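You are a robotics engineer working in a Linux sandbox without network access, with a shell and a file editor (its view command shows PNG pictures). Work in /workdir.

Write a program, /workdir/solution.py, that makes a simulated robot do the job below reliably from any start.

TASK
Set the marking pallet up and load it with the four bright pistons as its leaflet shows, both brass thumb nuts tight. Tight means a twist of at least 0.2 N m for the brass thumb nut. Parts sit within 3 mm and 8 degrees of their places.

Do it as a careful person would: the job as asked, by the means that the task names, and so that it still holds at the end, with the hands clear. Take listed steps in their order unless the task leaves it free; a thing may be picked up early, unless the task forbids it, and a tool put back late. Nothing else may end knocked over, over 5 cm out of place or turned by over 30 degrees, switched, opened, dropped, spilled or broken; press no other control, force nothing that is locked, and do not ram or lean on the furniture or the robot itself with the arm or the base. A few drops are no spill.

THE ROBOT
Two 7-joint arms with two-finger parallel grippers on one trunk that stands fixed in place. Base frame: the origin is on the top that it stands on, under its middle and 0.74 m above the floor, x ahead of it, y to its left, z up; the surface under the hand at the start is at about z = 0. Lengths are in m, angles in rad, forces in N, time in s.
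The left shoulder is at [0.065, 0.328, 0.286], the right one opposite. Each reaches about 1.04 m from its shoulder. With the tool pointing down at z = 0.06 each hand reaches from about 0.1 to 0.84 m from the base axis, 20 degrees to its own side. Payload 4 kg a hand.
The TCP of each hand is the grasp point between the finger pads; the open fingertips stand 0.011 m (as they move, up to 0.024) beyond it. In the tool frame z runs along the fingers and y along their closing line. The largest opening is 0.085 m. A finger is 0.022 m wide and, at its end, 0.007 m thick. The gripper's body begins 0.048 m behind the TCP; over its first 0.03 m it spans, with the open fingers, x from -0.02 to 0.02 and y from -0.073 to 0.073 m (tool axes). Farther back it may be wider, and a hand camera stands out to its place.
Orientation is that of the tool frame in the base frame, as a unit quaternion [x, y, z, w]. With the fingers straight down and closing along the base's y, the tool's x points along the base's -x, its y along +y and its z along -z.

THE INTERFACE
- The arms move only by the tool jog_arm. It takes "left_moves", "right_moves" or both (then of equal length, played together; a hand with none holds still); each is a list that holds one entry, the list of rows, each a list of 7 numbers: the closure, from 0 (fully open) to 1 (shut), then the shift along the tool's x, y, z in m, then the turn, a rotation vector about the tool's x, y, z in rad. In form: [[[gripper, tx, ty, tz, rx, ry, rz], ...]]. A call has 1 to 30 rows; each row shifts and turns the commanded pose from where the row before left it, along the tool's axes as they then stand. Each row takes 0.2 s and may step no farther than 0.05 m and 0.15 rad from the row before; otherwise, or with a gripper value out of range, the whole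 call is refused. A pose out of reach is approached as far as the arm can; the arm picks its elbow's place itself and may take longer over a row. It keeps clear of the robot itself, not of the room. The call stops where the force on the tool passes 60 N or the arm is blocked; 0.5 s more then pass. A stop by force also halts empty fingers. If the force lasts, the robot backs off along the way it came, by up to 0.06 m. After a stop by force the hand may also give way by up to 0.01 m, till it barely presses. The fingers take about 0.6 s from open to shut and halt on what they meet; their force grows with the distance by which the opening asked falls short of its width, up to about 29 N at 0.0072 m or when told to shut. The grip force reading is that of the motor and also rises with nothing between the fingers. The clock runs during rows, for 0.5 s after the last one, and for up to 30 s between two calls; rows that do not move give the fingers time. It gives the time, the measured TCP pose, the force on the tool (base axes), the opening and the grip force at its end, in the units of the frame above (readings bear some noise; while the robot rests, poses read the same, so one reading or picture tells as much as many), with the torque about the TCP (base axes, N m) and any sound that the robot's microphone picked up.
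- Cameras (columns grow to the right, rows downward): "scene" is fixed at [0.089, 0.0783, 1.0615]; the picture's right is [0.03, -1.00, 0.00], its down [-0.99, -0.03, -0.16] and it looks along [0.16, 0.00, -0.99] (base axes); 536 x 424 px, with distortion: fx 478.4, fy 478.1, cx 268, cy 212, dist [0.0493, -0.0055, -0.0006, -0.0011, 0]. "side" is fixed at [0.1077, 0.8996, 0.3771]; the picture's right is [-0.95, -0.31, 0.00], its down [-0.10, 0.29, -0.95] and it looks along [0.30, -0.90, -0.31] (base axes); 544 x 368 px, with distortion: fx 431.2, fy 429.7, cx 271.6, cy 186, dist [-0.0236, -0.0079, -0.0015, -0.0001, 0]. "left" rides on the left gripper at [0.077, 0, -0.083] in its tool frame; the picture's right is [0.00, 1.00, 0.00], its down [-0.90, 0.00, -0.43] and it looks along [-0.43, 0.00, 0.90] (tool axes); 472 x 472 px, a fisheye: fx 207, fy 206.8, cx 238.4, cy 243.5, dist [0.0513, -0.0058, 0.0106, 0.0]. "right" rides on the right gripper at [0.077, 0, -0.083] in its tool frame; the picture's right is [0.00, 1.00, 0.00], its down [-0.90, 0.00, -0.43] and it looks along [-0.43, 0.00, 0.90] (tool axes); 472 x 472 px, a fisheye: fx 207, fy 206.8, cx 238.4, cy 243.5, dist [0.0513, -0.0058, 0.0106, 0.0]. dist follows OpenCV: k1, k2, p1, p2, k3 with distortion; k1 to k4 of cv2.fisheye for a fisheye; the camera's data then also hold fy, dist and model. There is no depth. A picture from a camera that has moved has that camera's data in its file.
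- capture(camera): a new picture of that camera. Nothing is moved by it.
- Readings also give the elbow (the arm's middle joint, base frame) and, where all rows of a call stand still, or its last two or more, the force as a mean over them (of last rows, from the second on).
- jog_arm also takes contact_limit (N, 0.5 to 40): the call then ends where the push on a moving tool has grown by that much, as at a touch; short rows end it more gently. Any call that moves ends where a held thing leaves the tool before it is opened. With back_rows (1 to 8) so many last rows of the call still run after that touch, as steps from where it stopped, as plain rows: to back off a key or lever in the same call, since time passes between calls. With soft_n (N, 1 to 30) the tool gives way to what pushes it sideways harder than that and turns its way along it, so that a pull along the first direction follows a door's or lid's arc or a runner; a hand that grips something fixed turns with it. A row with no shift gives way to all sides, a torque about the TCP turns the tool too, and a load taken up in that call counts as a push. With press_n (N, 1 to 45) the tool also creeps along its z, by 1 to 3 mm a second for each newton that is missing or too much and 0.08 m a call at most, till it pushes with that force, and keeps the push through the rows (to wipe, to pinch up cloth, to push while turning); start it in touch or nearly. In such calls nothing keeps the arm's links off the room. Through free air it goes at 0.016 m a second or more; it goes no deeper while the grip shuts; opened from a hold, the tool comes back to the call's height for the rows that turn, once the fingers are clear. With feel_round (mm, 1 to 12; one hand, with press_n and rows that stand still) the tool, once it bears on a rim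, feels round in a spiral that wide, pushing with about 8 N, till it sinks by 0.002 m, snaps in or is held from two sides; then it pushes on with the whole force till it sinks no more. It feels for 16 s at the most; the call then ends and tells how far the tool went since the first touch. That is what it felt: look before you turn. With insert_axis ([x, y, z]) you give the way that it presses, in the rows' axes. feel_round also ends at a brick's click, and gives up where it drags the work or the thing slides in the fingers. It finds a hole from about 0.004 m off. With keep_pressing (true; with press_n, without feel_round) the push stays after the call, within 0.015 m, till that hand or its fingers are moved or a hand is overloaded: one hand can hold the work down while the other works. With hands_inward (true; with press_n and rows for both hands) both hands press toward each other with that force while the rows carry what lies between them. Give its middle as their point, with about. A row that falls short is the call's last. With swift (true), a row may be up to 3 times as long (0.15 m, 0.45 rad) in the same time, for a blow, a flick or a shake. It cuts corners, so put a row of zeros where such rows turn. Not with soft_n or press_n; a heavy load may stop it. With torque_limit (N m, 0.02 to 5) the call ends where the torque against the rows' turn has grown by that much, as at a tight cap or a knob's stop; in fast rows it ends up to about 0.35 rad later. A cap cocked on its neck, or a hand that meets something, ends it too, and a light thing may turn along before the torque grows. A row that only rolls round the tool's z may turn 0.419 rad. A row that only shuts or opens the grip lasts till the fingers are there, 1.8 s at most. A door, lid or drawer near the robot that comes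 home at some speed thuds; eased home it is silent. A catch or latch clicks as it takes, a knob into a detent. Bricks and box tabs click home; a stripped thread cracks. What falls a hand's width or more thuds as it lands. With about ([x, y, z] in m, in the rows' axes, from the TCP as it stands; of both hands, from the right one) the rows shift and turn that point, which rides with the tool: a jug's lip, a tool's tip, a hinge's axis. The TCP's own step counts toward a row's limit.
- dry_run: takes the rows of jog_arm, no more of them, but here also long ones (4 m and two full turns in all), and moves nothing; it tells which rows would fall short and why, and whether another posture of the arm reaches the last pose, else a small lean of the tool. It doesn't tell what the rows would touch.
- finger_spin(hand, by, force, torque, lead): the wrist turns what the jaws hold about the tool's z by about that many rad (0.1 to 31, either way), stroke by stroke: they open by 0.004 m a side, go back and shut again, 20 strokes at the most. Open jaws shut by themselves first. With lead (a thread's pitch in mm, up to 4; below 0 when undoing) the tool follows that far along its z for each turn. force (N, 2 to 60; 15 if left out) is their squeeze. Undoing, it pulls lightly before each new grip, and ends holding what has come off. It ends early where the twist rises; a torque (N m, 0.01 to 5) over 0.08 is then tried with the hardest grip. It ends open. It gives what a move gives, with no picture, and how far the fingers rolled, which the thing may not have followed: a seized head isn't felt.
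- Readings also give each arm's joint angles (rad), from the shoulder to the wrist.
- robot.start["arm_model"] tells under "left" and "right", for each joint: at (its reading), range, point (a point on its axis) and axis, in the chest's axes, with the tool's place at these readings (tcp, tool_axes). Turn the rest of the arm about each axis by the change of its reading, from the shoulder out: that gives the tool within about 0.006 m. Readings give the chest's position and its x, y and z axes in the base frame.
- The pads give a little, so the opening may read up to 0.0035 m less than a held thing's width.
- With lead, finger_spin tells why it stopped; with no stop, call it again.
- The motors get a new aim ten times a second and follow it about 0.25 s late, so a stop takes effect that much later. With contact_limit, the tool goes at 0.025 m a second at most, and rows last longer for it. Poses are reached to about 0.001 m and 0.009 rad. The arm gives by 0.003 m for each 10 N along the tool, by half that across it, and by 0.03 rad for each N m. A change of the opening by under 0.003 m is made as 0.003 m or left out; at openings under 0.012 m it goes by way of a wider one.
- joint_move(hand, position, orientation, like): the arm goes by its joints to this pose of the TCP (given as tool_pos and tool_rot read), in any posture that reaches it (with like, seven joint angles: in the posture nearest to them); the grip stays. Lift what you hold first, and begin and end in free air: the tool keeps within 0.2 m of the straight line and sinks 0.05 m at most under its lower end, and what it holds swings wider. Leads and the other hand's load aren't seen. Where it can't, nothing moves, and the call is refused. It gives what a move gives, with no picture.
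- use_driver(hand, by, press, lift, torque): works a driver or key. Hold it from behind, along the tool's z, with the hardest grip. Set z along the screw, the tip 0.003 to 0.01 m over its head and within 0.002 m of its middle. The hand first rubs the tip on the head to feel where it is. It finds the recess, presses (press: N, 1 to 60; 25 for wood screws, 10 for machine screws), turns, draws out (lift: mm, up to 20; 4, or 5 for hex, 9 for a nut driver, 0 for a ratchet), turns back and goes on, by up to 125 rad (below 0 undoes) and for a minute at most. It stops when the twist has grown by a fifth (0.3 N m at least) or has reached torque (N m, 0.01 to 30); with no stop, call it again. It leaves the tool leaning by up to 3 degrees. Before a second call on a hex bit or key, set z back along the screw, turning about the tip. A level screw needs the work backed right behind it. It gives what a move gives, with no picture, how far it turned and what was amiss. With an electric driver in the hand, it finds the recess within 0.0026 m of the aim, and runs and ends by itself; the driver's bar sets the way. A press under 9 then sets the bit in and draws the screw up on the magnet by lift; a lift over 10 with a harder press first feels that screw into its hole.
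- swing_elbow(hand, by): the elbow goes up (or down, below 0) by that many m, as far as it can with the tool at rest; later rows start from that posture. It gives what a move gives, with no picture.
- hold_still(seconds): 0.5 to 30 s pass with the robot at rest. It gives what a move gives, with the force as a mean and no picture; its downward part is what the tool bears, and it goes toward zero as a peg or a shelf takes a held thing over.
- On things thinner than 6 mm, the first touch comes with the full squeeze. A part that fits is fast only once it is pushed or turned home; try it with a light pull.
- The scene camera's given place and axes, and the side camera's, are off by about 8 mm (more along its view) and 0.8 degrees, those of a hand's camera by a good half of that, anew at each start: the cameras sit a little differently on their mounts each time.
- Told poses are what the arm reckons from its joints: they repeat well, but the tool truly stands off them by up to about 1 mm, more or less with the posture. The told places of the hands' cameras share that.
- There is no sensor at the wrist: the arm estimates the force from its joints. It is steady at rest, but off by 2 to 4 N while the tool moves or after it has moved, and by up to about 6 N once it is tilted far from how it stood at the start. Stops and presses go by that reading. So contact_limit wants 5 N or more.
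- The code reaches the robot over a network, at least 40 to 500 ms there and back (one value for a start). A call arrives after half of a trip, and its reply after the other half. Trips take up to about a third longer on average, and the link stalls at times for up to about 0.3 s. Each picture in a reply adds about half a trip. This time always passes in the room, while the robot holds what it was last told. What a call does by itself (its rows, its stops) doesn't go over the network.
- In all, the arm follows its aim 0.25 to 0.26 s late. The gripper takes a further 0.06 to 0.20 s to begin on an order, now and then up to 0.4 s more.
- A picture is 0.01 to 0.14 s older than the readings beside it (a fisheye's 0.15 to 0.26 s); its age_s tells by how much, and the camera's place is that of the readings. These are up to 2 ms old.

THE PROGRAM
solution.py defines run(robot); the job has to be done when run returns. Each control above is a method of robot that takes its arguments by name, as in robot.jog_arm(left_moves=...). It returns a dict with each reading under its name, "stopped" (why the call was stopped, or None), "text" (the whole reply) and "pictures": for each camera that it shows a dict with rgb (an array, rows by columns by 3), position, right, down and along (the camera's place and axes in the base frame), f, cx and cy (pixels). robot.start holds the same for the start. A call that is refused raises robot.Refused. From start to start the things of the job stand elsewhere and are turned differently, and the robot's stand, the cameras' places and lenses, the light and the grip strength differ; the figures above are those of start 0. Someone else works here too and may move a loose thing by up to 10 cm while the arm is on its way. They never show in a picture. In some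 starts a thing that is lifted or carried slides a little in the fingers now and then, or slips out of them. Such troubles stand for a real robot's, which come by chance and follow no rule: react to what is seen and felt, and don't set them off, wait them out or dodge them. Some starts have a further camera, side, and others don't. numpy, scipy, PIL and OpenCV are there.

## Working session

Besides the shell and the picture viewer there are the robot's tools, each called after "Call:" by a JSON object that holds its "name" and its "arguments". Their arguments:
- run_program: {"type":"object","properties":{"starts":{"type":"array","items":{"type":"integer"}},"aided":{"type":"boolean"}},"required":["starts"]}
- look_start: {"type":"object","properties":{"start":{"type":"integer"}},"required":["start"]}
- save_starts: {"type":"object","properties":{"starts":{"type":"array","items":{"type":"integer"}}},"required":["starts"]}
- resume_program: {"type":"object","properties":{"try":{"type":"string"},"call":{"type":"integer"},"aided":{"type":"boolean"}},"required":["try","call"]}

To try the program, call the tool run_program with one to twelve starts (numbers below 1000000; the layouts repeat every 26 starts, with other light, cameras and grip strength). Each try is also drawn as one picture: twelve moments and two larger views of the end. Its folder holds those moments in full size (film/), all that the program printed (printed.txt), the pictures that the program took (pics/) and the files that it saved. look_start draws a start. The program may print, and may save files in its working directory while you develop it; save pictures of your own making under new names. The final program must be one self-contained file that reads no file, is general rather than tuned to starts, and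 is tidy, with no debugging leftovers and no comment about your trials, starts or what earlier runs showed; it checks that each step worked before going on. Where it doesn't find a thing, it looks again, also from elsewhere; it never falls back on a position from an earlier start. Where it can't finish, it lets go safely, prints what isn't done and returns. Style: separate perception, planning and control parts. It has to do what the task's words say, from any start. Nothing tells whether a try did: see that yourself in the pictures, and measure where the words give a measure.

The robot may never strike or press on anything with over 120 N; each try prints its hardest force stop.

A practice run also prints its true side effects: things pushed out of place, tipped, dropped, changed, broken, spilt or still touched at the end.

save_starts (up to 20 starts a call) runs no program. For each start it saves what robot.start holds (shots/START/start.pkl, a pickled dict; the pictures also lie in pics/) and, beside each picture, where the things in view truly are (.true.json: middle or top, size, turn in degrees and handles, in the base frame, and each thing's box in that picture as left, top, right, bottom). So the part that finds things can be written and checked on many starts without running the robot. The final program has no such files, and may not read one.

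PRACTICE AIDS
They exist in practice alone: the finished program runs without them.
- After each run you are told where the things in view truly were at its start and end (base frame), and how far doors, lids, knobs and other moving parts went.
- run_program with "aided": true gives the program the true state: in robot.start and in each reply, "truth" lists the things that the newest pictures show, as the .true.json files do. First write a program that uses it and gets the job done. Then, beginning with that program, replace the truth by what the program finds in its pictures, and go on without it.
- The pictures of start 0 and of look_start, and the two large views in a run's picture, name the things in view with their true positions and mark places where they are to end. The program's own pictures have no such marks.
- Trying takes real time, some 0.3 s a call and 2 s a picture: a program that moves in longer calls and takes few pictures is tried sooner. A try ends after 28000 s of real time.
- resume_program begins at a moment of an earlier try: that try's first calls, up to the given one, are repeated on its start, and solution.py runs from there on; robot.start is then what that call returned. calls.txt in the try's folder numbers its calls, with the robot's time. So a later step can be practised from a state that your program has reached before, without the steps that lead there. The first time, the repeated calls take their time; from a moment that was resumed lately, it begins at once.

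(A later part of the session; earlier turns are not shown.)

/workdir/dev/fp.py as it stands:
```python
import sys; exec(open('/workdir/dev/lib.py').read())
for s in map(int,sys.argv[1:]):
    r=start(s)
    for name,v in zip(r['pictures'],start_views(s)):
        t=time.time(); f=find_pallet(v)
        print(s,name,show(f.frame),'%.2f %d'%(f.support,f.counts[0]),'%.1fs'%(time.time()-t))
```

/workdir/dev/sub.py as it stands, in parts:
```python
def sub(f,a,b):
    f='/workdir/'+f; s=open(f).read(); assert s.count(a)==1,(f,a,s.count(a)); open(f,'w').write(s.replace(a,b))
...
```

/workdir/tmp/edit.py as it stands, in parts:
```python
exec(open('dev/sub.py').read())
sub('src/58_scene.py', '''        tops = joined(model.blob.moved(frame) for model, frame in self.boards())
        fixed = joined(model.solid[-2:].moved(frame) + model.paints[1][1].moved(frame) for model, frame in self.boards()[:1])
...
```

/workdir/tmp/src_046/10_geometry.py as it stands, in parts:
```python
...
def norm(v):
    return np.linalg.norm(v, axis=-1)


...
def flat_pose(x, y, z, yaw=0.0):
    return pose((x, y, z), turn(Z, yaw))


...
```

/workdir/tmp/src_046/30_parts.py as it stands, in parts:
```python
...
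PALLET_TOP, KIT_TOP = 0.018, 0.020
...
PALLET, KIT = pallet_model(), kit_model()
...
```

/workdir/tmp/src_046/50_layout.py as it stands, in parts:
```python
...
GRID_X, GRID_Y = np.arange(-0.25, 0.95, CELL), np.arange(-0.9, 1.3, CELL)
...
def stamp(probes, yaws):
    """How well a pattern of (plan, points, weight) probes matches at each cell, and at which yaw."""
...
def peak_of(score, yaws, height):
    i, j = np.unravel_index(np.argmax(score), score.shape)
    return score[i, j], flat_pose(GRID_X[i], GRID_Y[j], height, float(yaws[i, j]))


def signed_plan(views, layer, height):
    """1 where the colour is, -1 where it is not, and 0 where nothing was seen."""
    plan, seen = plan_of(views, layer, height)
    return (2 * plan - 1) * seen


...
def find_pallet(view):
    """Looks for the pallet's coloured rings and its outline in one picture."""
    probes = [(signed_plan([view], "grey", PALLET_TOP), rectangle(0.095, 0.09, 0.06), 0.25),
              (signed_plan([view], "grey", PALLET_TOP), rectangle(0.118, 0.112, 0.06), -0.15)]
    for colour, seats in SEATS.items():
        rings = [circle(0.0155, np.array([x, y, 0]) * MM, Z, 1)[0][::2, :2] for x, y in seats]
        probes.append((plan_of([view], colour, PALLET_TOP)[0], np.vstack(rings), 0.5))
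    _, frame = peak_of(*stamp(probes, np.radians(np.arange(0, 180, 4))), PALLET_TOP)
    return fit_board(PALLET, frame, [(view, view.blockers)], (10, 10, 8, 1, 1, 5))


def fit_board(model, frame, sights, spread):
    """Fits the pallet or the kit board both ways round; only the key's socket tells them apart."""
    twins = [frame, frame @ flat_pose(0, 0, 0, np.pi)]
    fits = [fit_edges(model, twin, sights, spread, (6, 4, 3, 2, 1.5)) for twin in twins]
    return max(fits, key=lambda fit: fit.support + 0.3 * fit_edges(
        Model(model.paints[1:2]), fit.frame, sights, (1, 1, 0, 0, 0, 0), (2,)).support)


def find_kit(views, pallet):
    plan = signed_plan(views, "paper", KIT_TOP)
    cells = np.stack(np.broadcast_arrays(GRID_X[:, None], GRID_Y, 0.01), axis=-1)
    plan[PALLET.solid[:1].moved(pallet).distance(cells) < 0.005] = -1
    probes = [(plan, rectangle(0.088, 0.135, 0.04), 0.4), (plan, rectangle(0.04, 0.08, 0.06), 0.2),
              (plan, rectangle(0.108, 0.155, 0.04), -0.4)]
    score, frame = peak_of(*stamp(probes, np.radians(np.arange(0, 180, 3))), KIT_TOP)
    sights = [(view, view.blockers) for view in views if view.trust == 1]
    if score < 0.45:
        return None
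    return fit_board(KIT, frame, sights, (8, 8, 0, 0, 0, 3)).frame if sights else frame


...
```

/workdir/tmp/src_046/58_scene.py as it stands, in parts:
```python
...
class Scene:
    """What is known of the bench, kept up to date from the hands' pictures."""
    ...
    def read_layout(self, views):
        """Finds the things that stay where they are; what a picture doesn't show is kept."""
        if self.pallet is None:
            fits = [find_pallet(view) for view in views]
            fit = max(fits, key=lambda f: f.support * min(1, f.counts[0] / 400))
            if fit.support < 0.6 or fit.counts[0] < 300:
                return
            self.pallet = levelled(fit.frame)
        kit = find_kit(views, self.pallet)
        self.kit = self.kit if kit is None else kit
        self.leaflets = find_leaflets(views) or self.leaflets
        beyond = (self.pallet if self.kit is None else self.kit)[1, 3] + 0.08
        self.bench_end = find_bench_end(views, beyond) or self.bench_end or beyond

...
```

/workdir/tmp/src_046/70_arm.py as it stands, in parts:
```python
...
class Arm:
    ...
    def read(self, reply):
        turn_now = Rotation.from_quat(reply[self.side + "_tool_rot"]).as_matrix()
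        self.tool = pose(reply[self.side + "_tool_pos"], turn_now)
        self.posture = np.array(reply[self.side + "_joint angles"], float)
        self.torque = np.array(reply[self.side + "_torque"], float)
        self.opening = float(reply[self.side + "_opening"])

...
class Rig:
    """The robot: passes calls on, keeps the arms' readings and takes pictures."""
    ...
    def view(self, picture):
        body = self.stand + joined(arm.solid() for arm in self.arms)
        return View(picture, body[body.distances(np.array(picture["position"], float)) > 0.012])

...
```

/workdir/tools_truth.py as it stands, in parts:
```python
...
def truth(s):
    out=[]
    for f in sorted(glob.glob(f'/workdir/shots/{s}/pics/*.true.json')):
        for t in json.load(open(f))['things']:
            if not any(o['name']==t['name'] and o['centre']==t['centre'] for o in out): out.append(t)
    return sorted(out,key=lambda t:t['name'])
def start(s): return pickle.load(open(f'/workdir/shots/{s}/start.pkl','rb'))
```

```bash
cd /workdir && python3 - <<'EOF'
exec(open('dev/sub.py').read())
sub('src/50_layout.py','''    """Looks for the pallet's coloured rings and its outline in one picture."""
''','''    """Looks for the pallet's coloured rings in one picture; of the best matches, the edges tell which it is."""
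''')
sub('src/50_layout.py','''    _, frame = peak_of(*stamp(probes, np.radians(np.arange(0, 180, 4))), PALLET_TOP)
    return fit_board(PALLET, frame, [(view, view.blockers)], (10, 10, 8, 1, 1, 5))
''','''    (score, yaws), fits = stamp(probes, np.radians(np.arange(0, 180, 4))), []
    for _ in range(5):
        _, frame = peak_of(score, yaws, PALLET_TOP)
        fits.append(fit_board(PALLET, frame, [(view, view.blockers)], (10, 10, 8, 1, 1, 5)))
        score[np.hypot(GRID_X[:, None] - frame[0, 3], GRID_Y - frame[1, 3]) < 0.09] = -np.inf
    return surest(fits)


def surest(fits):
    """The best of some fits of the pallet, each from one picture; one that shows little of it counts less."""
    return max(fits, key=lambda fit: fit.support * min(1, fit.counts[0] / 400))
''')
sub('src/58_scene.py','''            fits = [find_pallet(view) for view in views]
            fit = max(fits, key=lambda f: f.support * min(1, f.counts[0] / 400))
''','''            fit = surest([find_pallet(view) for view in views])
''')
EOF
python3 dev/fp.py 315; ls shots | tr '\n' ' '; cat dev/views.py | head -40
```

```text
315 scene (285.8 629.7 30.7) yaw 177.1 tilt 0.3 0.98 775 0.7s
315 right (431.7 -599.5 32.1) yaw 90.3 tilt 1.1 0.17 509 0.7s
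315 left (285.7 596.7 10.7) yaw 177.3 tilt 0.7 0.85 710 0.7s
315 side (284.3 592.1 25.8) yaw 177.0 tilt 0.8 0.91 726 0.6s
0 1 10 11 12 13 14 15 16 17 18 19 2 20 21 22 23 24 25 3 315 4 5 6 7 8 9 """views_of(run) -> {call: View} with the calibrated mounts and robot blockers, without replaying"""
exec(open('/workdir/dev/replay.py').read())
import re
def views_of(run,src=True):
    d='/workdir/runs/'+run; log=load_log(d)
    if 'View' not in globals(): load_code(d,src)
    sts=sorted(glob.glob(d+'/state_*.pkl'),key=lambda f:int(f.split('_')[-1][:-4])); st=pickle.load(open(sts[-1],'rb'))
    off=int(re.search(r'#(\d+)',open(d+'/printed.txt').read()).group(1))-1
    class R: start={**st['start'],**log[0][2]}
    rig=Rig(R); out={}
    for n,(name,kw,r) in enumerate(log):
        if isinstance(r,str) or n==0: continue
        if name!='capture':
            for a in rig.arms: a.read(r)
            continue
        (cam,p),=decode(r)['pictures'].items()
        if cam not in st['arms'] or st['arms'][cam]['mount'] is None: continue
        v=rig.view(p); v.frame=v.told@st['arms'][cam]['mount']; v.trust=1; a=[a for a in rig.arms if a.side==cam][0]; v.tool=a.tool; v.opening=a.opening; out[n+off]=v
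    return out
def scene_at(run,n):
    num=lambda f:int(f.split('_')[-1][:-4]); f=[f for f in sorted(glob.glob('/workdir/runs/%s/state_*.pkl'%run),key=num) if num(f)<=n][-1]; st=pickle.load(open(f,'rb')); sc=Scene()
    vars(sc).update(st['scene']); sc.clutter=Solid(**st['clutter'])
    for k,F,steady,score,grain,g,*_ in st['parts']: sc.parts.append(Part(STEPS[k],F,STEADY if steady else LEANING,score,0,grain,STEPS[k].goals[g[0]] if g else None))
    return sc
```

Call:
{"name": "save_starts", "arguments": {"starts": [1003,1029,1055,1081,1107,1133,1017,1043,1069,1095,1004,1005,1006,1007,1008,1009,1010,1011,1012,1013]}}

```text
shots/1003: start.pkl, pics/000_scene.true.json, pics/000_right.true.json, pics/000_left.true.json, pics/000_side.true.json
shots/1029: start.pkl, pics/000_scene.true.json, pics/000_right.true.json, pics/000_left.true.json, pics/000_side.true.json
shots/1055: start.pkl, pics/000_scene.true.json, pics/000_right.true.json, pics/000_left.true.json, pics/000_side.true.json
shots/1081: start.pkl, pics/000_scene.true.json, pics/000_right.true.json, pics/000_left.true.json, pics/000_side.true.json
shots/1107: start.pkl, pics/000_scene.true.json, pics/000_right.true.json, pics/000_left.true.json, pics/000_side.true.json
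shots/1133: start.pkl, pics/000_scene.true.json, pics/000_right.true.json, pics/000_left.true.json, pics/000_side.true.json
shots/1017: start.pkl, pics/000_scene.true.json, pics/000_right.true.json, pics/000_left.true.json, pics/000_side.true.json
shots/1043: start.pkl, pics/000_scene.true.json, pics/000_right.true.json, pics/000_left.true.json, pics/000_side.true.json
shots/1069: start.pkl, pics/000_scene.true.json, pics/000_right.true.json, pics/000_left.true.json, pics/000_side.true.json
shots/1095: start.pkl, pics/000_scene.true.json, pics/000_right.true.json, pics/000_left.true.json, pics/000_side.true.json
shots/1004: start.pkl, pics/000_scene.true.json, pics/000_right.true.json, pics/000_left.true.json, pics/000_side.true.json
shots/1005: start.pkl, pics/000_scene.true.json, pics/000_right.true.json, pics/000_left.true.json, pics/000_side.true.json
shots/1006: start.pkl, pics/000_scene.true.json, pics/000_right.true.json, pics/000_left.true.json, pics/000_side.true.json
shots/1007: start.pkl, pics/000_scene.true.json, pics/000_right.true.json, pics/000_left.true.json, pics/000_side.true.json
shots/1008: start.pkl, pics/000_scene.true.json, pics/000_right.true.json, pics/000_left.true.json, pics/000_side.true.json
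shots/1009: start.pkl, pics/000_scene.true.json, pics/000_right.true.json, pics/000_left.true.json, pics/000_side.true.json
shots/1010: start.pkl, pics/000_scene.true.json, pics/000_right.true.json, pics/000_left.true.json, pics/000_side.true.json
shots/1011: start.pkl, pics/000_scene.true.json, pics/000_right.true.json, pics/000_left.true.json, pics/000_side.true.json
shots/1012: start.pkl, pics/000_scene.true.json, pics/000_right.true.json, pics/000_left.true.json, pics/000_side.true.json
shots/1013: start.pkl, pics/000_scene.true.json, pics/000_right.true.json, pics/000_left.true.json, pics/000_side.true.json
```

```bash
cd /workdir && cat > dev/fl.py <<'EOF'
import sys; exec(open('/workdir/dev/lib.py').read())
for s in map(int,sys.argv[1:]):
    r=start(s); rig=Rig(type('R',(),{'start':r})); V=[rig.view(p) for p in r['pictures'].values()]
    T=truth(s); P=[t for t in T if t['name']=='marking pallet'][0]; SL=[t['centre'] for t in T if 'sleeve' in t['name']]
    fits=[find_pallet(v) for v in V]
    txt=' '.join('%s %3.0f %.2f|'%(n[:2],norm(f.frame[:2,3]-P['centre'][:2])*1000,f.support) for n,f in zip(r['pictures'],fits))
    old=globals()['find_pallet']; it=iter(fits); globals()['find_pallet']=lambda v:next(it)
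    sc=Scene(); sc.read_layout(V); globals()['find_pallet']=old
    if sc.pallet is None: print(s,s%26,txt,'NO PALLET'); continue
    k='-' if sc.kit is None else '%s'%np.round((np.mean(SL,axis=0)[:2]-sc.kit[:2,3])*1000) if SL else 'kit'
    print(s,s%26,txt,'err %.0f'%(norm(sc.pallet[:2,3]-P['centre'][:2])*1000),'kit',k,'leaf',len(sc.leaflets),'end-kit %.0f'%((sc.bench_end-(sc.kit if sc.kit is not None else sc.pallet)[1,3])*1000),flush=True)
EOF
(python3 dev/fl.py 315 1003 1029 1055 1081 1107 1133 1017 1043 1069 > tmp/a.txt 2>&1 &  python3 dev/fl.py 1095 1004 1005 1006 1007 1008 1009 1010 1011 1012 1013 > tmp/b.txt 2>&1; wait); cat tmp/a.txt tmp/b.txt
```

```text
315 3 sc  35 0.98| ri 1205 0.17| le   8 0.85| si   7 0.91| err 35 kit [80. 49.] leaf 2 end-kit 150
1003 15 sc   7 0.98| ri   8 0.94| le   4 0.93| si 1118 0.31| err 7 kit [78. 46.] leaf 2 end-kit 160
1029 15 sc   5 0.96| ri   5 0.92| le   5 0.96| si  13 0.73| err 5 kit [83. 51.] leaf 2 end-kit 160
1055 15 sc  19 0.96| ri   4 0.92| le   7 0.97| si   6 0.71| err 7 kit [78. 61.] leaf 2 end-kit 165
1081 15 sc  16 0.98| ri   4 0.95| le   9 0.80| si 1007 0.26| err 16 kit [73. 61.] leaf 2 end-kit 175
1107 15 sc   1 0.98| ri   6 0.90| le   5 0.94| si  47 0.67| err 1 kit [78. 51.] leaf 2 end-kit 160
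1133 15 sc  14 0.97| ri   4 0.76| le   8 0.94| si 507 0.11| err 14 kit [78. 46.] leaf 1 end-kit 160
1017 3 sc  11 0.97| ri 307 0.40| le   7 0.90| si   8 0.90| err 11 kit [85. 39.] leaf 2 end-kit 155
1043 3 sc  13 0.98| ri   3 0.94| le   2 0.85| si 241 0.44| err 13 kit [-210. 1164.] leaf 2 end-kit 1285
1069 3 sc  12 0.98| ri 1283 0.23| le   4 0.92| si  14 0.81| err 12 kit [-190.  954.] leaf 2 end-kit 1070
1095 3 sc  19 0.98| ri 1195 0.21| le   3 0.90| si   6 0.81| err 19 kit [85. 54.] leaf 2 end-kit 155
1004 16 sc  10 0.98| ri   6 0.97| le  12 0.97| si  13 0.85| err 10 kit [-244. 1100.] leaf 2 end-kit 1200
1005 17 sc 265 0.25| ri   9 0.96| le   9 0.89| si  12 0.84| err 9 kit [-262.  591.] leaf 1 end-kit 695
1006 18 sc   8 0.98| ri  11 0.93| le   2 0.82| si 569 0.29| err 8 kit [73. 51.] leaf 1 end-kit 160
1007 19 sc  32 0.97| ri   5 0.92| le   9 0.84| si 203 0.42| err 32 kit [88. 51.] leaf 2 end-kit 160
1008 20 sc  21 0.97| ri   3 0.95| le   3 0.97| si 281 0.36| err 3 kit [80. 49.] leaf 2 end-kit 140
1009 21 sc  17 0.97| ri   4 0.93| le   6 0.91| si   2 0.84| err 17 kit [ 524. -145.] leaf 2 end-kit 80
1010 22 sc  15 0.97| ri   3 0.93| le   8 0.95| si   2 0.67| err 15 kit [78. 46.] leaf 2 end-kit 155
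1011 23 sc   2 0.97| ri   9 0.96| le   1 0.93| si   7 0.87| err 2 kit [83. 51.] leaf 2 end-kit 160
1012 24 sc   8 0.95| ri 1220 0.22| le   4 0.90| si   2 0.88| err 8 kit [73. 51.] leaf 2 end-kit 160
1013 25 sc  12 0.96| ri   6 0.96| le  13 0.92| si 1023 0.48| err 12 kit [88. 51.] leaf 2 end-kit 155
```

Call:
{"name": "save_starts", "arguments": {"starts": [1014,1015,1016,1018,1019,1020,1021,1022,1023,1024,1025,1026,1027,1028,1030,1031,1032,1033,1034,1035]}}

```text
shots/1014: start.pkl, pics/000_scene.true.json, pics/000_right.true.json, pics/000_left.true.json, pics/000_side.true.json
shots/1015: start.pkl, pics/000_scene.true.json, pics/000_right.true.json, pics/000_left.true.json, pics/000_side.true.json
shots/1016: start.pkl, pics/000_scene.true.json, pics/000_right.true.json, pics/000_left.true.json, pics/000_side.true.json
shots/1018: start.pkl, pics/000_scene.true.json, pics/000_right.true.json, pics/000_left.true.json, pics/000_side.true.json
shots/1019: start.pkl, pics/000_scene.true.json, pics/000_right.true.json, pics/000_left.true.json, pics/000_side.true.json
shots/1020: start.pkl, pics/000_scene.true.json, pics/000_right.true.json, pics/000_left.true.json, pics/000_side.true.json
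shots/1021: start.pkl, pics/000_scene.true.json, pics/000_right.true.json, pics/000_left.true.json, pics/000_side.true.json
shots/1022: start.pkl, pics/000_scene.true.json, pics/000_right.true.json, pics/000_left.true.json, pics/000_side.true.json
shots/1023: start.pkl, pics/000_scene.true.json, pics/000_right.true.json, pics/000_left.true.json, pics/000_side.true.json
shots/1024: start.pkl, pics/000_scene.true.json, pics/000_right.true.json, pics/000_left.true.json, pics/000_side.true.json
shots/1025: start.pkl, pics/000_scene.true.json, pics/000_right.true.json, pics/000_left.true.json, pics/000_side.true.json
shots/1026: start.pkl, pics/000_scene.true.json, pics/000_right.true.json, pics/000_left.true.json, pics/000_side.true.json
shots/1027: start.pkl, pics/000_scene.true.json, pics/000_right.true.json, pics/000_left.true.json, pics/000_side.true.json
shots/1028: start.pkl, pics/000_scene.true.json, pics/000_right.true.json, pics/000_left.true.json, pics/000_side.true.json
shots/1030: start.pkl, pics/000_scene.true.json, pics/000_right.true.json, pics/000_left.true.json, pics/000_side.true.json
shots/1031: start.pkl, pics/000_scene.true.json, pics/000_right.true.json, pics/000_left.true.json, pics/000_side.true.json
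shots/1032: start.pkl, pics/000_scene.true.json, pics/000_right.true.json, pics/000_left.true.json, pics/000_side.true.json
shots/1033: start.pkl, pics/000_scene.true.json, pics/000_right.true.json, pics/000_left.true.json, pics/000_side.true.json
shots/1034: start.pkl, pics/000_scene.true.json, pics/000_right.true.json, pics/000_left.true.json, pics/000_side.true.json
shots/1035: start.pkl, pics/000_scene.true.json, pics/000_right.true.json, pics/000_left.true.json, pics/000_side.true.json
```

```bash
cd /workdir && python3 - <<'EOF'
exec(open('dev/sub.py').read())
sub('src/50_layout.py','''def find_kit(views, pallet):
    plan =''','''def find_kit(views, pallet):
    """The kit board is the pale rectangle next to the pallet."""
    plan =''')
sub('src/50_layout.py','''    score, frame = peak_of(*stamp(probes, np.radians(np.arange(0, 180, 3))), KIT_TOP)
''','''    scores, yaws = stamp(probes, np.radians(np.arange(0, 180, 3)))
    score, frame = peak_of(scores * cells_near(pallet, 0.35), yaws, KIT_TOP)
''')
sub('src/50_layout.py','''        score[np.hypot(GRID_X[:, None] - frame[0, 3], GRID_Y - frame[1, 3]) < 0.09] = -np.inf
''','''        score[cells_near(frame, 0.09)] = -np.inf
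''')
sub('src/50_layout.py','''def signed_plan(views''','''def cells_near(frame, radius):
    return np.hypot(GRID_X[:, None] - frame[0, 3], GRID_Y - frame[1, 3]) < radius


def signed_plan(views''')
EOF
cat > dev/fk.py <<'EOF'
import sys; exec(open('/workdir/dev/lib.py').read())
pk=peak_of; last=[]
def peak_of(*a):
    r=pk(*a); last.append(r[0]); return r
for s in map(int,sys.argv[1:]):
    r=start(s); rig=Rig(type('R',(),{'start':r})); V=[rig.view(p) for p in r['pictures'].values()]
    T=truth(s); P=[t for t in T if t['name']=='marking pallet'][0]; SL=[t['centre'] for t in T if 'sleeve' in t['name']]
    F=flat_pose(*P['centre'][:2],PALLET_TOP,np.radians(P.get('turn',P.get('yaw',0)) or 0))
    k=find_kit(V,F)
    print(s,s%26,'%.2f'%last[-1],'kit-pallet',None if k is None else np.round((k[:2,3]-F[:2,3])*1000),'sleeves-kit',None if k is None or not SL else np.round((np.mean(SL,axis=0)[:2]-k[:2,3])*1000),flush=True)
print(P)
EOF
(python3 dev/fk.py 1043 1069 1004 1005 1009 $(seq 0 12) > tmp/a.txt 2>&1 &  python3 dev/fk.py $(seq 13 25) > tmp/b.txt 2>&1; wait); cat tmp/a.txt tmp/b.txt
(python3 dev/fl.py 1014 1015 1016 1018 1019 1020 1021 1022 1023 1024 > tmp/a.txt 2>&1 &  python3 dev/fl.py 1025 1026 1027 1028 1030 1031 1032 1033 1034 1035 > tmp/b.txt 2>&1; wait); cat tmp/a.txt tmp/b.txt
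```

```text
1043 3 0.53 kit-pallet [ 17. 259.] sleeves-kit [95. 39.]
1069 3 0.47 kit-pallet [ 32. 259.] sleeves-kit [80. 39.]
1004 16 0.50 kit-pallet [ 15. 257.] sleeves-kit [76. 45.]
1005 17 0.53 kit-pallet [  3. 237.] sleeves-kit [83. 51.]
1009 21 0.50 kit-pallet [-25. 239.] sleeves-kit [99. 50.]
0 0 0.63 kit-pallet [  0. 234.] sleeves-kit [82. 49.]
1 1 0.74 kit-pallet [ 18. 232.] sleeves-kit [78. 47.]
2 2 0.72 kit-pallet [ 17. 237.] sleeves-kit [78. 51.]
3 3 0.61 kit-pallet [ 37. 254.] sleeves-kit [75. 44.]
4 4 0.73 kit-pallet [  1. 231.] sleeves-kit [78. 46.]
5 5 0.75 kit-pallet [ 16. 231.] sleeves-kit [73. 51.]
6 6 0.82 kit-pallet [ 10. 240.] sleeves-kit [83. 46.]
7 7 0.65 kit-pallet [ 28. 215.] sleeves-kit [73. 61.]
8 8 0.64 kit-pallet [ 10. 239.] sleeves-kit [73. 41.]
9 9 0.85 kit-pallet [101. 229.] sleeves-kit [88. 56.]
10 10 0.62 kit-pallet [-19. 235.] sleeves-kit [78. 56.]
11 11 0.64 kit-pallet [ 20. 235.] sleeves-kit [73. 51.]
12 12 0.65 kit-pallet [  9. 241.] sleeves-kit [73. 51.]
{'name': 'marking pallet', 'centre': [0.306, 0.304, 0.045], 'size': [0.212, 0.2, 0.09], 'yaw': -93.0, 'tilt': 0, 'foot_top_z': [0.0, 0.09], 'box': [56, 206, 144, 287]}
13 13 0.55 kit-pallet [ 19. 222.] sleeves-kit [83. 61.]
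14 14 0.67 kit-pallet [  7. 226.] sleeves-kit [88. 51.]
15 15 0.82 kit-pallet [-54. 254.] sleeves-kit [83. 46.]
16 16 0.69 kit-pallet [  5. 247.] sleeves-kit [86. 55.]
17 17 0.69 kit-pallet [  8. 237.] sleeves-kit [78. 51.]
18 18 0.68 kit-pallet [ 30. 235.] sleeves-kit [63. 51.]
19 19 0.65 kit-pallet [ 15. 225.] sleeves-kit [78. 61.]
20 20 0.59 kit-pallet [-49. 252.] sleeves-kit [80. 59.]
21 21 0.48 kit-pallet [-25. 244.] sleeves-kit [99. 45.]
22 22 0.70 kit-pallet [-21. 232.] sleeves-kit [73. 46.]
23 23 0.64 kit-pallet [ -8. 245.] sleeves-kit [83. 46.]
24 24 0.60 kit-pallet [-14. 236.] sleeves-kit [83. 41.]
25 25 0.74 kit-pallet [-40. 332.] sleeves-kit [83. 51.]
{'name': 'marking pallet', 'centre': [0.345, 0.313, 0.045], 'size': [0.212, 0.2, 0.09], 'yaw': 177.0, 'tilt': 0, 'foot_top_z': [0.0, 0.09], 'box': [90, 123, 197, 238]}
1014 0 sc  17 0.97| ri   2 0.97| le   9 0.97| si   9 0.90| err 17 kit [82. 49.] leaf 2 end-kit 165
1015 1 sc  19 0.97| ri   0 0.95| le   3 0.93| si  11 0.80| err 19 kit [68. 52.] leaf 2 end-kit 170
1016 2 sc  12 0.98| ri   2 0.93| le   3 0.93| si  11 0.92| err 12 kit [88. 51.] leaf 2 end-kit 155
1018 4 sc  20 0.98| ri   1 0.95| le   3 0.95| si   1 0.86| err 20 kit [88. 41.] leaf 2 end-kit 155
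1019 5 sc  12 0.97| ri   4 0.93| le   8 0.97| si 262 0.18| err 12 kit [73. 51.] leaf 2 end-kit 160
1020 6 sc  37 0.98| ri   6 0.95| le   9 0.92| si 325 0.43| err 37 kit [78. 91.] leaf 2 end-kit 190
1021 7 sc   6 0.98| ri   8 0.96| le   4 0.95| si   7 0.91| err 6 kit [73. 46.] leaf 2 end-kit 160
1022 8 sc  17 0.97| ri   8 0.96| le   6 0.96| si 1132 0.38| err 17 kit [73. 46.] leaf 2 end-kit 165
1023 9 sc  13 0.98| ri 1275 0.19| le   8 0.96| si   3 0.88| err 13 kit [83. 51.] leaf 2 end-kit 160
1024 10 sc  13 0.97| ri   6 0.95| le   8 0.93| si  20 0.71| err 13 kit [83. 51.] leaf 2 end-kit 160
1025 11 sc   9 0.97| ri   5 0.94| le   5 0.95| si   6 0.90| err 9 kit [78. 46.] leaf 2 end-kit 155
1026 12 sc  15 0.97| ri   7 0.96| le   5 0.92| si   4 0.84| err 15 kit [73. 56.] leaf 2 end-kit 165
1027 13 sc  11 0.97| ri 1113 0.17| le   5 0.94| si 189 0.39| err 11 kit [78. 46.] leaf 2 end-kit 155
1028 14 sc  11 0.97| ri  13 0.62| le   4 0.81| si   4 0.90| err 11 kit [78. 51.] leaf 2 end-kit 155
1030 16 sc  12 0.96| ri   1 0.97| le  11 0.96| si   9 0.86| err 1 kit [81. 50.] leaf 2 end-kit 150
1031 17 sc  37 0.95| ri   9 0.96| le 226 0.36| si 239 0.59| err 9 kit [73. 56.] leaf 2 end-kit 165
1032 18 sc  13 0.91| ri   7 0.96| le   9 0.95| si  12 0.91| err 7 kit [68. 51.] leaf 2 end-kit 155
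1033 19 sc   5 0.98| ri   3 0.95| le   7 0.93| si   4 0.92| err 5 kit [78. 51.] leaf 2 end-kit 155
1034 20 sc 369 0.26| ri   6 0.96| le  14 0.93| si 313 0.32| err 6 kit [80. 54.] leaf 1 end-kit 135
1035 21 sc   6 0.99| ri   9 0.93| le  11 0.83| si 233 0.30| err 6 kit - leaf 2 end-kit 387
```

```bash
cd /workdir && sed -i 's/cells_near(pallet, 0.35)/cells_near(pallet, 0.42)/' src/50_layout.py && (python3 dev/fk.py 1043 1069 1004 > tmp/a.txt 2>&1 & python3 dev/fk.py 1005 1009 1035 21 > tmp/b.txt 2>&1; wait); cat tmp/a.txt tmp/b.txt | grep -v name; python3 build.py && awk 'length>120' solution.py | head; grep -n "DEV\|open(\|pickle\|truth" solution.py | head; cp solution.py tmp/solution_047.py; rm -rf tmp/src_047; cp -r src tmp/src_047; diff tmp/solution_046.py solution.py
```

```text
1043 3 0.53 kit-pallet [ 17. 259.] sleeves-kit [95. 39.]
1069 3 0.47 kit-pallet [ 32. 259.] sleeves-kit [80. 39.]
1004 16 0.50 kit-pallet [ 15. 257.] sleeves-kit [76. 45.]
1005 17 0.53 kit-pallet [  3. 237.] sleeves-kit [83. 51.]
1009 21 0.50 kit-pallet [-25. 239.] sleeves-kit [99. 50.]
1035 21 0.40 kit-pallet None sleeves-kit None
21 21 0.48 kit-pallet [-25. 244.] sleeves-kit [99. 45.]
3201 lines
988a989,992
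> def cells_near(frame, radius):
>     return np.hypot(GRID_X[:, None] - frame[0, 3], GRID_Y - frame[1, 3]) < radius
> 
> 
1006c1010
<     """Looks for the pallet's coloured rings and its outline in one picture."""
---
>     """Looks for the pallet's coloured rings in one picture; of the best matches, the edges tell which it is."""
1012,1013c1016,1026
<     _, frame = peak_of(*stamp(probes, np.radians(np.arange(0, 180, 4))), PALLET_TOP)
<     return fit_board(PALLET, frame, [(view, view.blockers)], (10, 10, 8, 1, 1, 5))
---
>     (score, yaws), fits = stamp(probes, np.radians(np.arange(0, 180, 4))), []
>     for _ in range(5):
>         _, frame = peak_of(score, yaws, PALLET_TOP)
>         fits.append(fit_board(PALLET, frame, [(view, view.blockers)], (10, 10, 8, 1, 1, 5)))
>         score[cells_near(frame, 0.09)] = -np.inf
>     return surest(fits)
> 
> 
> def surest(fits):
>     """The best of some fits of the pallet, each from one picture; one that shows little of it counts less."""
>     return max(fits, key=lambda fit: fit.support * min(1, fit.counts[0] / 400))
1024a1038
>     """The kit board is the pale rectangle next to the pallet."""
1030c1044,1045
<     score, frame = peak_of(*stamp(probes, np.radians(np.arange(0, 180, 3))), KIT_TOP)
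---
>     scores, yaws = stamp(probes, np.radians(np.arange(0, 180, 3)))
>     score, frame = peak_of(scores * cells_near(pallet, 0.42), yaws, KIT_TOP)
1410,1411c1425
<             fits = [find_pallet(view) for view in views]
<             fit = max(fits, key=lambda f: f.support * min(1, f.counts[0] / 400))
---
>             fit = surest([find_pallet(view) for view in views])
```

Call:
{"name": "run_program", "arguments": {"starts": [315,319,320,321,322,323]}}

```text
start 315: the program ran to its end; ended at 1315 s after 522 calls; force stops 0; side effects: none; picture: runs/050_start315/film.png
truly, at the start (base frame, m): marking pallet middle [0.278, 0.596, 0.045], turned 177.0 degrees; blue spigot middle [0.208, 0.905, 0.027], turned -3.0 degrees; index pin middle [0.56, 0.882, 0.016], turned -17.0 degrees; wide bright piston middle [0.117, 0.622, 0.023], turned 108.0 degrees; red spigot middle [0.098, 0.81, 0.018], turned 11.0 degrees; index pin middle [0.128, 0.702, 0.016], turned 110.0 degrees; narrow bright piston middle [0.112, 0.514, 0.02], turned 142.0 degrees; red spigot middle [0.277, 0.899, 0.031], turned -3.0 degrees; index pin middle [0.036, 0.847, 0.016], turned -157.0 degrees; narrow bright piston middle [0.125, 0.423, 0.02], turned 7.0 degrees; blue spigot middle [0.273, 0.804, 0.027], turned -3.0 degrees; index pin middle [0.136, 0.96, 0.016], turned -80.0 degrees; wide bright piston middle [0.162, 0.272, 0.023], turned -95.0 degrees; spacer sleeve middle [0.391, 0.918, 0.046], turned -93.0 degrees; spacer sleeve middle [0.389, 0.87, 0.046], turned -93.0 degrees; mask plate middle [0.326, 0.369, 0.013], turned -3.0 degrees
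truly, at the end (base frame, m): marking pallet middle [0.278, 0.596, 0.045], turned 177.0 degrees; blue spigot middle [0.236, 0.546, 0.025], turned -3.0 degrees; index pin middle [0.234, 0.517, 0.024], turned -81.0 degrees; wide bright piston middle [0.236, 0.558, 0.047], turned 177.0 degrees; red spigot middle [0.241, 0.652, 0.029], turned 177.0 degrees; index pin middle [0.322, 0.676, 0.024], turned 93.0 degrees; narrow bright piston middle [0.24, 0.638, 0.051], turned 177.0 degrees; red spigot middle [0.315, 0.54, 0.029], turned -3.0 degrees; index pin middle [0.243, 0.68, 0.024], turned 170.0 degrees; narrow bright piston middle [0.316, 0.553, 0.051], turned -3.0 degrees; blue spigot middle [0.321, 0.646, 0.025], turned 177.0 degrees; index pin middle [0.314, 0.512, 0.024], turned -113.0 degrees; wide bright piston middle [0.32, 0.635, 0.047], turned 178.0 degrees; spacer sleeve middle [0.19, 0.6, 0.044], turned 39.0 degrees; spacer sleeve middle [0.366, 0.592, 0.044], turned 39.0 degrees; mask plate middle [0.278, 0.597, 0.083], turned 177.0 degrees
The pallet is set up and loaded; both nuts are tight.

start 319: the program ran to its end; ended at 1372 s after 507 calls; force stops 0; side effects: none; picture: runs/050_start319/film.png
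truly, at the start (base frame, m): marking pallet middle [0.287, 0.07, 0.045], turned -89.0 degrees; blue spigot middle [0.05, 0.209, 0.017], turned -84.0 degrees; index pin middle [0.548, 0.337, 0.016], turned -101.0 degrees; wide bright piston middle [0.098, 0.025, 0.023], turned 175.0 degrees; red spigot middle [0.034, 0.113, 0.018], turned -118.0 degrees; index pin middle [0.457, 0.15, 0.016], turned -116.0 degrees; narrow bright piston middle [0.255, -0.166, 0.02], turned 2.0 degrees; red spigot middle [0.259, 0.411, 0.023], turned 77.0 degrees; index pin middle [0.444, 0.107, 0.016], turned -9.0 degrees; narrow bright piston middle [0.162, -0.209, 0.02], turned -26.0 degrees; blue spigot middle [0.275, 0.251, 0.027], turned 0.0 degrees; index pin middle [0.326, 0.43, 0.016], turned 99.0 degrees; wide bright piston middle [0.194, -0.091, 0.023], turned -90.0 degrees; spacer sleeve middle [0.388, 0.37, 0.046], turned -90.0 degrees; spacer sleeve middle [0.388, 0.322, 0.046], turned -90.0 degrees; mask plate middle [0.407, -0.178, 0.013], turned -90.0 degrees
truly, at the end (base frame, m): marking pallet middle [0.287, 0.07, 0.045], turned -89.0 degrees; blue spigot middle [0.34, 0.032, 0.025], turned 93.0 degrees; index pin middle [0.207, 0.028, 0.024], turned -174.0 degrees; wide bright piston middle [0.247, 0.109, 0.047], turned 92.0 degrees; red spigot middle [0.234, 0.029, 0.029], turned -89.0 degrees; index pin middle [0.205, 0.108, 0.024], turned 21.0 degrees; narrow bright piston middle [0.248, 0.029, 0.051], turned -88.0 degrees; red spigot middle [0.341, 0.111, 0.029], turned 92.0 degrees; index pin middle [0.369, 0.113, 0.024], turned -67.0 degrees; narrow bright piston middle [0.327, 0.111, 0.051], turned -88.0 degrees; blue spigot middle [0.234, 0.109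, 0.025], turned -89.0 degrees; index pin middle [0.37, 0.033, 0.024], turned 170.0 degrees; wide bright piston middle [0.328, 0.03, 0.047], turned -84.0 degrees; spacer sleeve middle [0.289, -0.017, 0.044], turned -148.0 degrees; spacer sleeve middle [0.285, 0.158, 0.044], turned -118.0 degrees; mask plate middle [0.287, 0.07, 0.083], turned -89.0 degrees
the index pin is in its place already
The pallet is set up and loaded; both nuts are tight.

start 320: the program ran to its end; ended at 1400 s after 515 calls; force stops 0; side effects: none; picture: runs/050_start320/film.png
truly, at the start (base frame, m): marking pallet middle [0.355, 0.366, 0.045], turned -95.0 degrees; blue spigot middle [0.235, 0.71, 0.02], turned 81.0 degrees; index pin middle [0.492, 0.405, 0.016], turned -105.0 degrees; wide bright piston middle [0.155, 0.348, 0.023], turned 148.0 degrees; red spigot middle [0.066, 0.565, 0.018], turned -112.0 degrees; index pin middle [0.157, 0.622, 0.016], turned 166.0 degrees; narrow bright piston middle [0.199, 0.143, 0.02], turned -37.0 degrees; red spigot middle [0.346, 0.72, 0.018], turned -76.0 degrees; index pin middle [0.627, 0.631, 0.016], turned -21.0 degrees; narrow bright piston middle [0.294, 0.169, 0.02], turned 85.0 degrees; blue spigot middle [0.325, 0.551, 0.027], turned 0.0 degrees; index pin middle [0.197, 0.408, 0.016], turned 75.0 degrees; wide bright piston middle [0.108, 0.23, 0.023], turned -168.0 degrees; spacer sleeve middle [0.438, 0.67, 0.046], turned -90.0 degrees; spacer sleeve middle [0.438, 0.622, 0.046], turned -90.0 degrees; mask plate middle [0.413, 0.058, 0.013], turned -92.0 degrees
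truly, at the end (base frame, m): marking pallet middle [0.355, 0.365, 0.045], turned -95.0 degrees; blue spigot middle [0.307, 0.41, 0.025], turned -95.0 degrees; index pin middle [0.433, 0.317, 0.024], turned -111.0 degrees; wide bright piston middle [0.39, 0.322, 0.047], turned 84.0 degrees; red spigot middle [0.412, 0.4, 0.029], turned 85.0 degrees; index pin middle [0.44, 0.397, 0.024], turned -50.0 degrees; narrow bright piston middle [0.31, 0.329, 0.051], turned 85.0 degrees; red spigot middle [0.297, 0.33, 0.029], turned -95.0 degrees; index pin middle [0.269, 0.333, 0.024], turned -146.0 degrees; narrow bright piston middle [0.398, 0.401, 0.051], turned 85.0 degrees; blue spigot middle [0.403, 0.32, 0.025], turned 84.0 degrees; index pin middle [0.277, 0.412, 0.024], turned 40.0 degrees; wide bright piston middle [0.319, 0.408, 0.047], turned -95.0 degrees; spacer sleeve middle [0.363, 0.453, 0.044], turned -111.0 degrees; spacer sleeve middle [0.346, 0.278, 0.044], turned -170.0 degrees; mask plate middle [0.355, 0.365, 0.083], turned -95.0 degrees
the thumb nut slipped out of the fingers
The pallet is set up and loaded; both nuts are tight.

start 321: the program ran to its end; ended at 1569 s after 591 calls; force stops 0; side effects: none; picture: runs/050_start321/film.png
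truly, at the start (base frame, m): marking pallet middle [0.249, 0.561, 0.045], turned -3.0 degrees; blue spigot middle [0.165, 0.881, 0.017], turned 25.0 degrees; index pin middle [0.455, 0.924, 0.016], turned 19.0 degrees; wide bright piston middle [0.057, 0.487, 0.023], turned 75.0 degrees; red spigot middle [0.058, 0.757, 0.018], turned -75.0 degrees; index pin middle [0.619, 0.919, 0.016], turned -167.0 degrees; narrow bright piston middle [0.465, 0.507, 0.02], turned 129.0 degrees; red spigot middle [0.162, 0.731, 0.018], turned -135.0 degrees; index pin middle [0.473, 0.661, 0.016], turned -23.0 degrees; narrow bright piston middle [0.269, 0.331, 0.02], turned 162.0 degrees; blue spigot middle [0.612, 0.842, 0.017], turned 115.0 degrees; index pin middle [0.39, 0.923, 0.016], turned -170.0 degrees; wide bright piston middle [0.16, 0.303, 0.023], turned 175.0 degrees; spacer sleeve middle [0.438, 0.87, 0.046], turned -90.0 degrees; spacer sleeve middle [0.438, 0.822, 0.046], turned -90.0 degrees; mask plate middle [0.429, 0.274, 0.013], turned -81.0 degrees
truly, at the end (base frame, m): marking pallet middle [0.249, 0.561, 0.045], turned -3.0 degrees; blue spigot middle [0.206, 0.511, 0.025], turned -3.0 degrees; index pin middle [0.293, 0.641, 0.024], turned -165.0 degrees; wide bright piston middle [0.291, 0.599, 0.047], turned -4.0 degrees; index pin middle [0.284, 0.477, 0.024], turned 55.0 degrees; narrow bright piston middle [0.286, 0.519, 0.051], turned -3.0 degrees; red spigot middle [0.212, 0.617, 0.029], turned 176.0 degrees; index pin middle [0.204, 0.481, 0.024], turned -176.0 degrees; narrow bright piston middle [0.211, 0.603, 0.051], turned 177.0 degrees; blue spigot middle [0.292, 0.611, 0.025], turned 176.0 degrees; index pin middle [0.213, 0.645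, 0.024], turned -173.0 degrees; wide bright piston middle [0.207, 0.524, 0.047], turned 177.0 degrees; spacer sleeve middle [0.16, 0.566, 0.044], turned 146.0 degrees; spacer sleeve middle [0.337, 0.556, 0.044], turned 42.0 degrees; mask plate middle [0.249, 0.562, 0.083], turned -3.0 degrees; lot tag middle [0.33, 0.472, 0.038], turned -3.0 degrees
the blue spigot is not where it was seen
the narrow piston slipped out of the fingers
The pallet is set up and loaded; both nuts are tight.

start 322: the program ran to its end; ended at 1555 s after 522 calls; force stops 0; side effects: none; picture: runs/050_start322/film.png
truly, at the start (base frame, m): marking pallet middle [0.379, 0.355, 0.045], turned -93.0 degrees; blue spigot middle [0.152, 0.417, 0.017], turned 65.0 degrees; index pin middle [0.589, 0.606, 0.016], turned 64.0 degrees; wide bright piston middle [0.15, 0.183, 0.023], turned 180.0 degrees; red spigot middle [0.329, 0.732, 0.018], turned -93.0 degrees; index pin middle [0.615, 0.715, 0.016], turned 26.0 degrees; narrow bright piston middle [0.272, 0.136, 0.02], turned -104.0 degrees; red spigot middle [0.325, 0.646, 0.031], turned 0.0 degrees; index pin middle [0.546, 0.641, 0.016], turned 2.0 degrees; narrow bright piston middle [0.217, 0.298, 0.02], turned 83.0 degrees; blue spigot middle [0.112, 0.661, 0.017], turned -60.0 degrees; index pin middle [0.502, 0.72, 0.016], turned -157.0 degrees; wide bright piston middle [0.206, 0.029, 0.023], turned -15.0 degrees; spacer sleeve middle [0.438, 0.67, 0.046], turned -90.0 degrees; spacer sleeve middle [0.438, 0.622, 0.046], turned -90.0 degrees; mask plate middle [0.434, 0.077, 0.013], turned -103.0 degrees
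truly, at the end (base frame, m): marking pallet middle [0.379, 0.355, 0.045], turned -93.0 degrees; blue spigot middle [0.429, 0.313, 0.025], turned 88.0 degrees; index pin middle [0.294, 0.319, 0.024], turned -43.0 degrees; wide bright piston middle [0.417, 0.313, 0.047], turned -93.0 degrees; red spigot middle [0.322, 0.318, 0.029], turned -93.0 degrees; index pin middle [0.299, 0.399, 0.024], turned 143.0 degrees; narrow bright piston middle [0.336, 0.317, 0.051], turned -93.0 degrees; red spigot middle [0.435, 0.393, 0.029], turned 87.0 degrees; index pin middle [0.463, 0.391, 0.024], turned -165.0 degrees; narrow bright piston middle [0.421, 0.393, 0.051], turned 87.0 degrees; blue spigot middle [0.329, 0.398, 0.025], turned -93.0 degrees; index pin middle [0.458, 0.311, 0.024], turned 125.0 degrees; wide bright piston middle [0.341, 0.397, 0.047], turned -93.0 degrees; spacer sleeve middle [0.383, 0.443, 0.044], turned -108.0 degrees; spacer sleeve middle [0.374, 0.267, 0.044], turned -138.0 degrees; mask plate middle [0.379, 0.355, 0.083], turned -93.0 degrees
The pallet is set up and loaded; both nuts are tight.

start 323: the program ran to its end; ended at 1483 s after 519 calls; force stops 0; side effects: none; picture: runs/050_start323/film.png
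truly, at the start (base frame, m): marking pallet middle [0.345, 0.26, 0.045], turned -90.0 degrees; blue spigot middle [0.093, 0.506, 0.017], turned -116.0 degrees; index pin middle [0.511, 0.358, 0.016], turned -125.0 degrees; wide bright piston middle [0.23, -0.062, 0.023], turned -28.0 degrees; red spigot middle [0.64, 0.523, 0.018], turned -91.0 degrees; index pin middle [0.195, 0.288, 0.016], turned 86.0 degrees; narrow bright piston middle [0.168, 0.235, 0.02], turned -72.0 degrees; red spigot middle [0.211, 0.422, 0.028], turned 88.0 degrees; index pin middle [0.207, 0.339, 0.016], turned 139.0 degrees; narrow bright piston middle [0.315, -0.041, 0.02], turned -175.0 degrees; blue spigot middle [0.325, 0.451, 0.027], turned 0.0 degrees; index pin middle [0.514, 0.215, 0.016], turned 137.0 degrees; wide bright piston middle [0.223, 0.09, 0.023], turned -39.0 degrees; spacer sleeve middle [0.438, 0.57, 0.046], turned -90.0 degrees; spacer sleeve middle [0.438, 0.522, 0.046], turned -90.0 degrees; mask plate middle [0.457, 0.022, 0.013], turned -90.0 degrees
truly, at the end (base frame, m): marking pallet middle [0.345, 0.259, 0.045], turned -90.0 degrees; blue spigot middle [0.293, 0.3, 0.025], turned -90.0 degrees; index pin middle [0.427, 0.3, 0.024], turned 85.0 degrees; wide bright piston middle [0.384, 0.219, 0.047], turned -89.0 degrees; red spigot middle [0.399, 0.299, 0.029], turned 90.0 degrees; index pin middle [0.263, 0.22, 0.024], turned 100.0 degrees; narrow bright piston middle [0.385, 0.3, 0.051], turned -89.0 degrees; red spigot middle [0.291, 0.22, 0.029], turned -90.0 degrees; index pin middle [0.263, 0.299, 0.024], turned 124.0 degrees; narrow bright piston middle [0.305, 0.22, 0.051], turned 90.0 degrees; blue spigot middle [0.397, 0.219, 0.025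], turned 90.0 degrees; index pin middle [0.427, 0.22, 0.024], turned 107.0 degrees; wide bright piston middle [0.306, 0.299, 0.047], turned 90.0 degrees; spacer sleeve middle [0.345, 0.347, 0.044], turned 135.0 degrees; spacer sleeve middle [0.345, 0.172, 0.044], turned -150.0 degrees; mask plate middle [0.345, 0.259, 0.083], turned -90.0 degrees
The pallet is set up and loaded; both nuts are tight.
```

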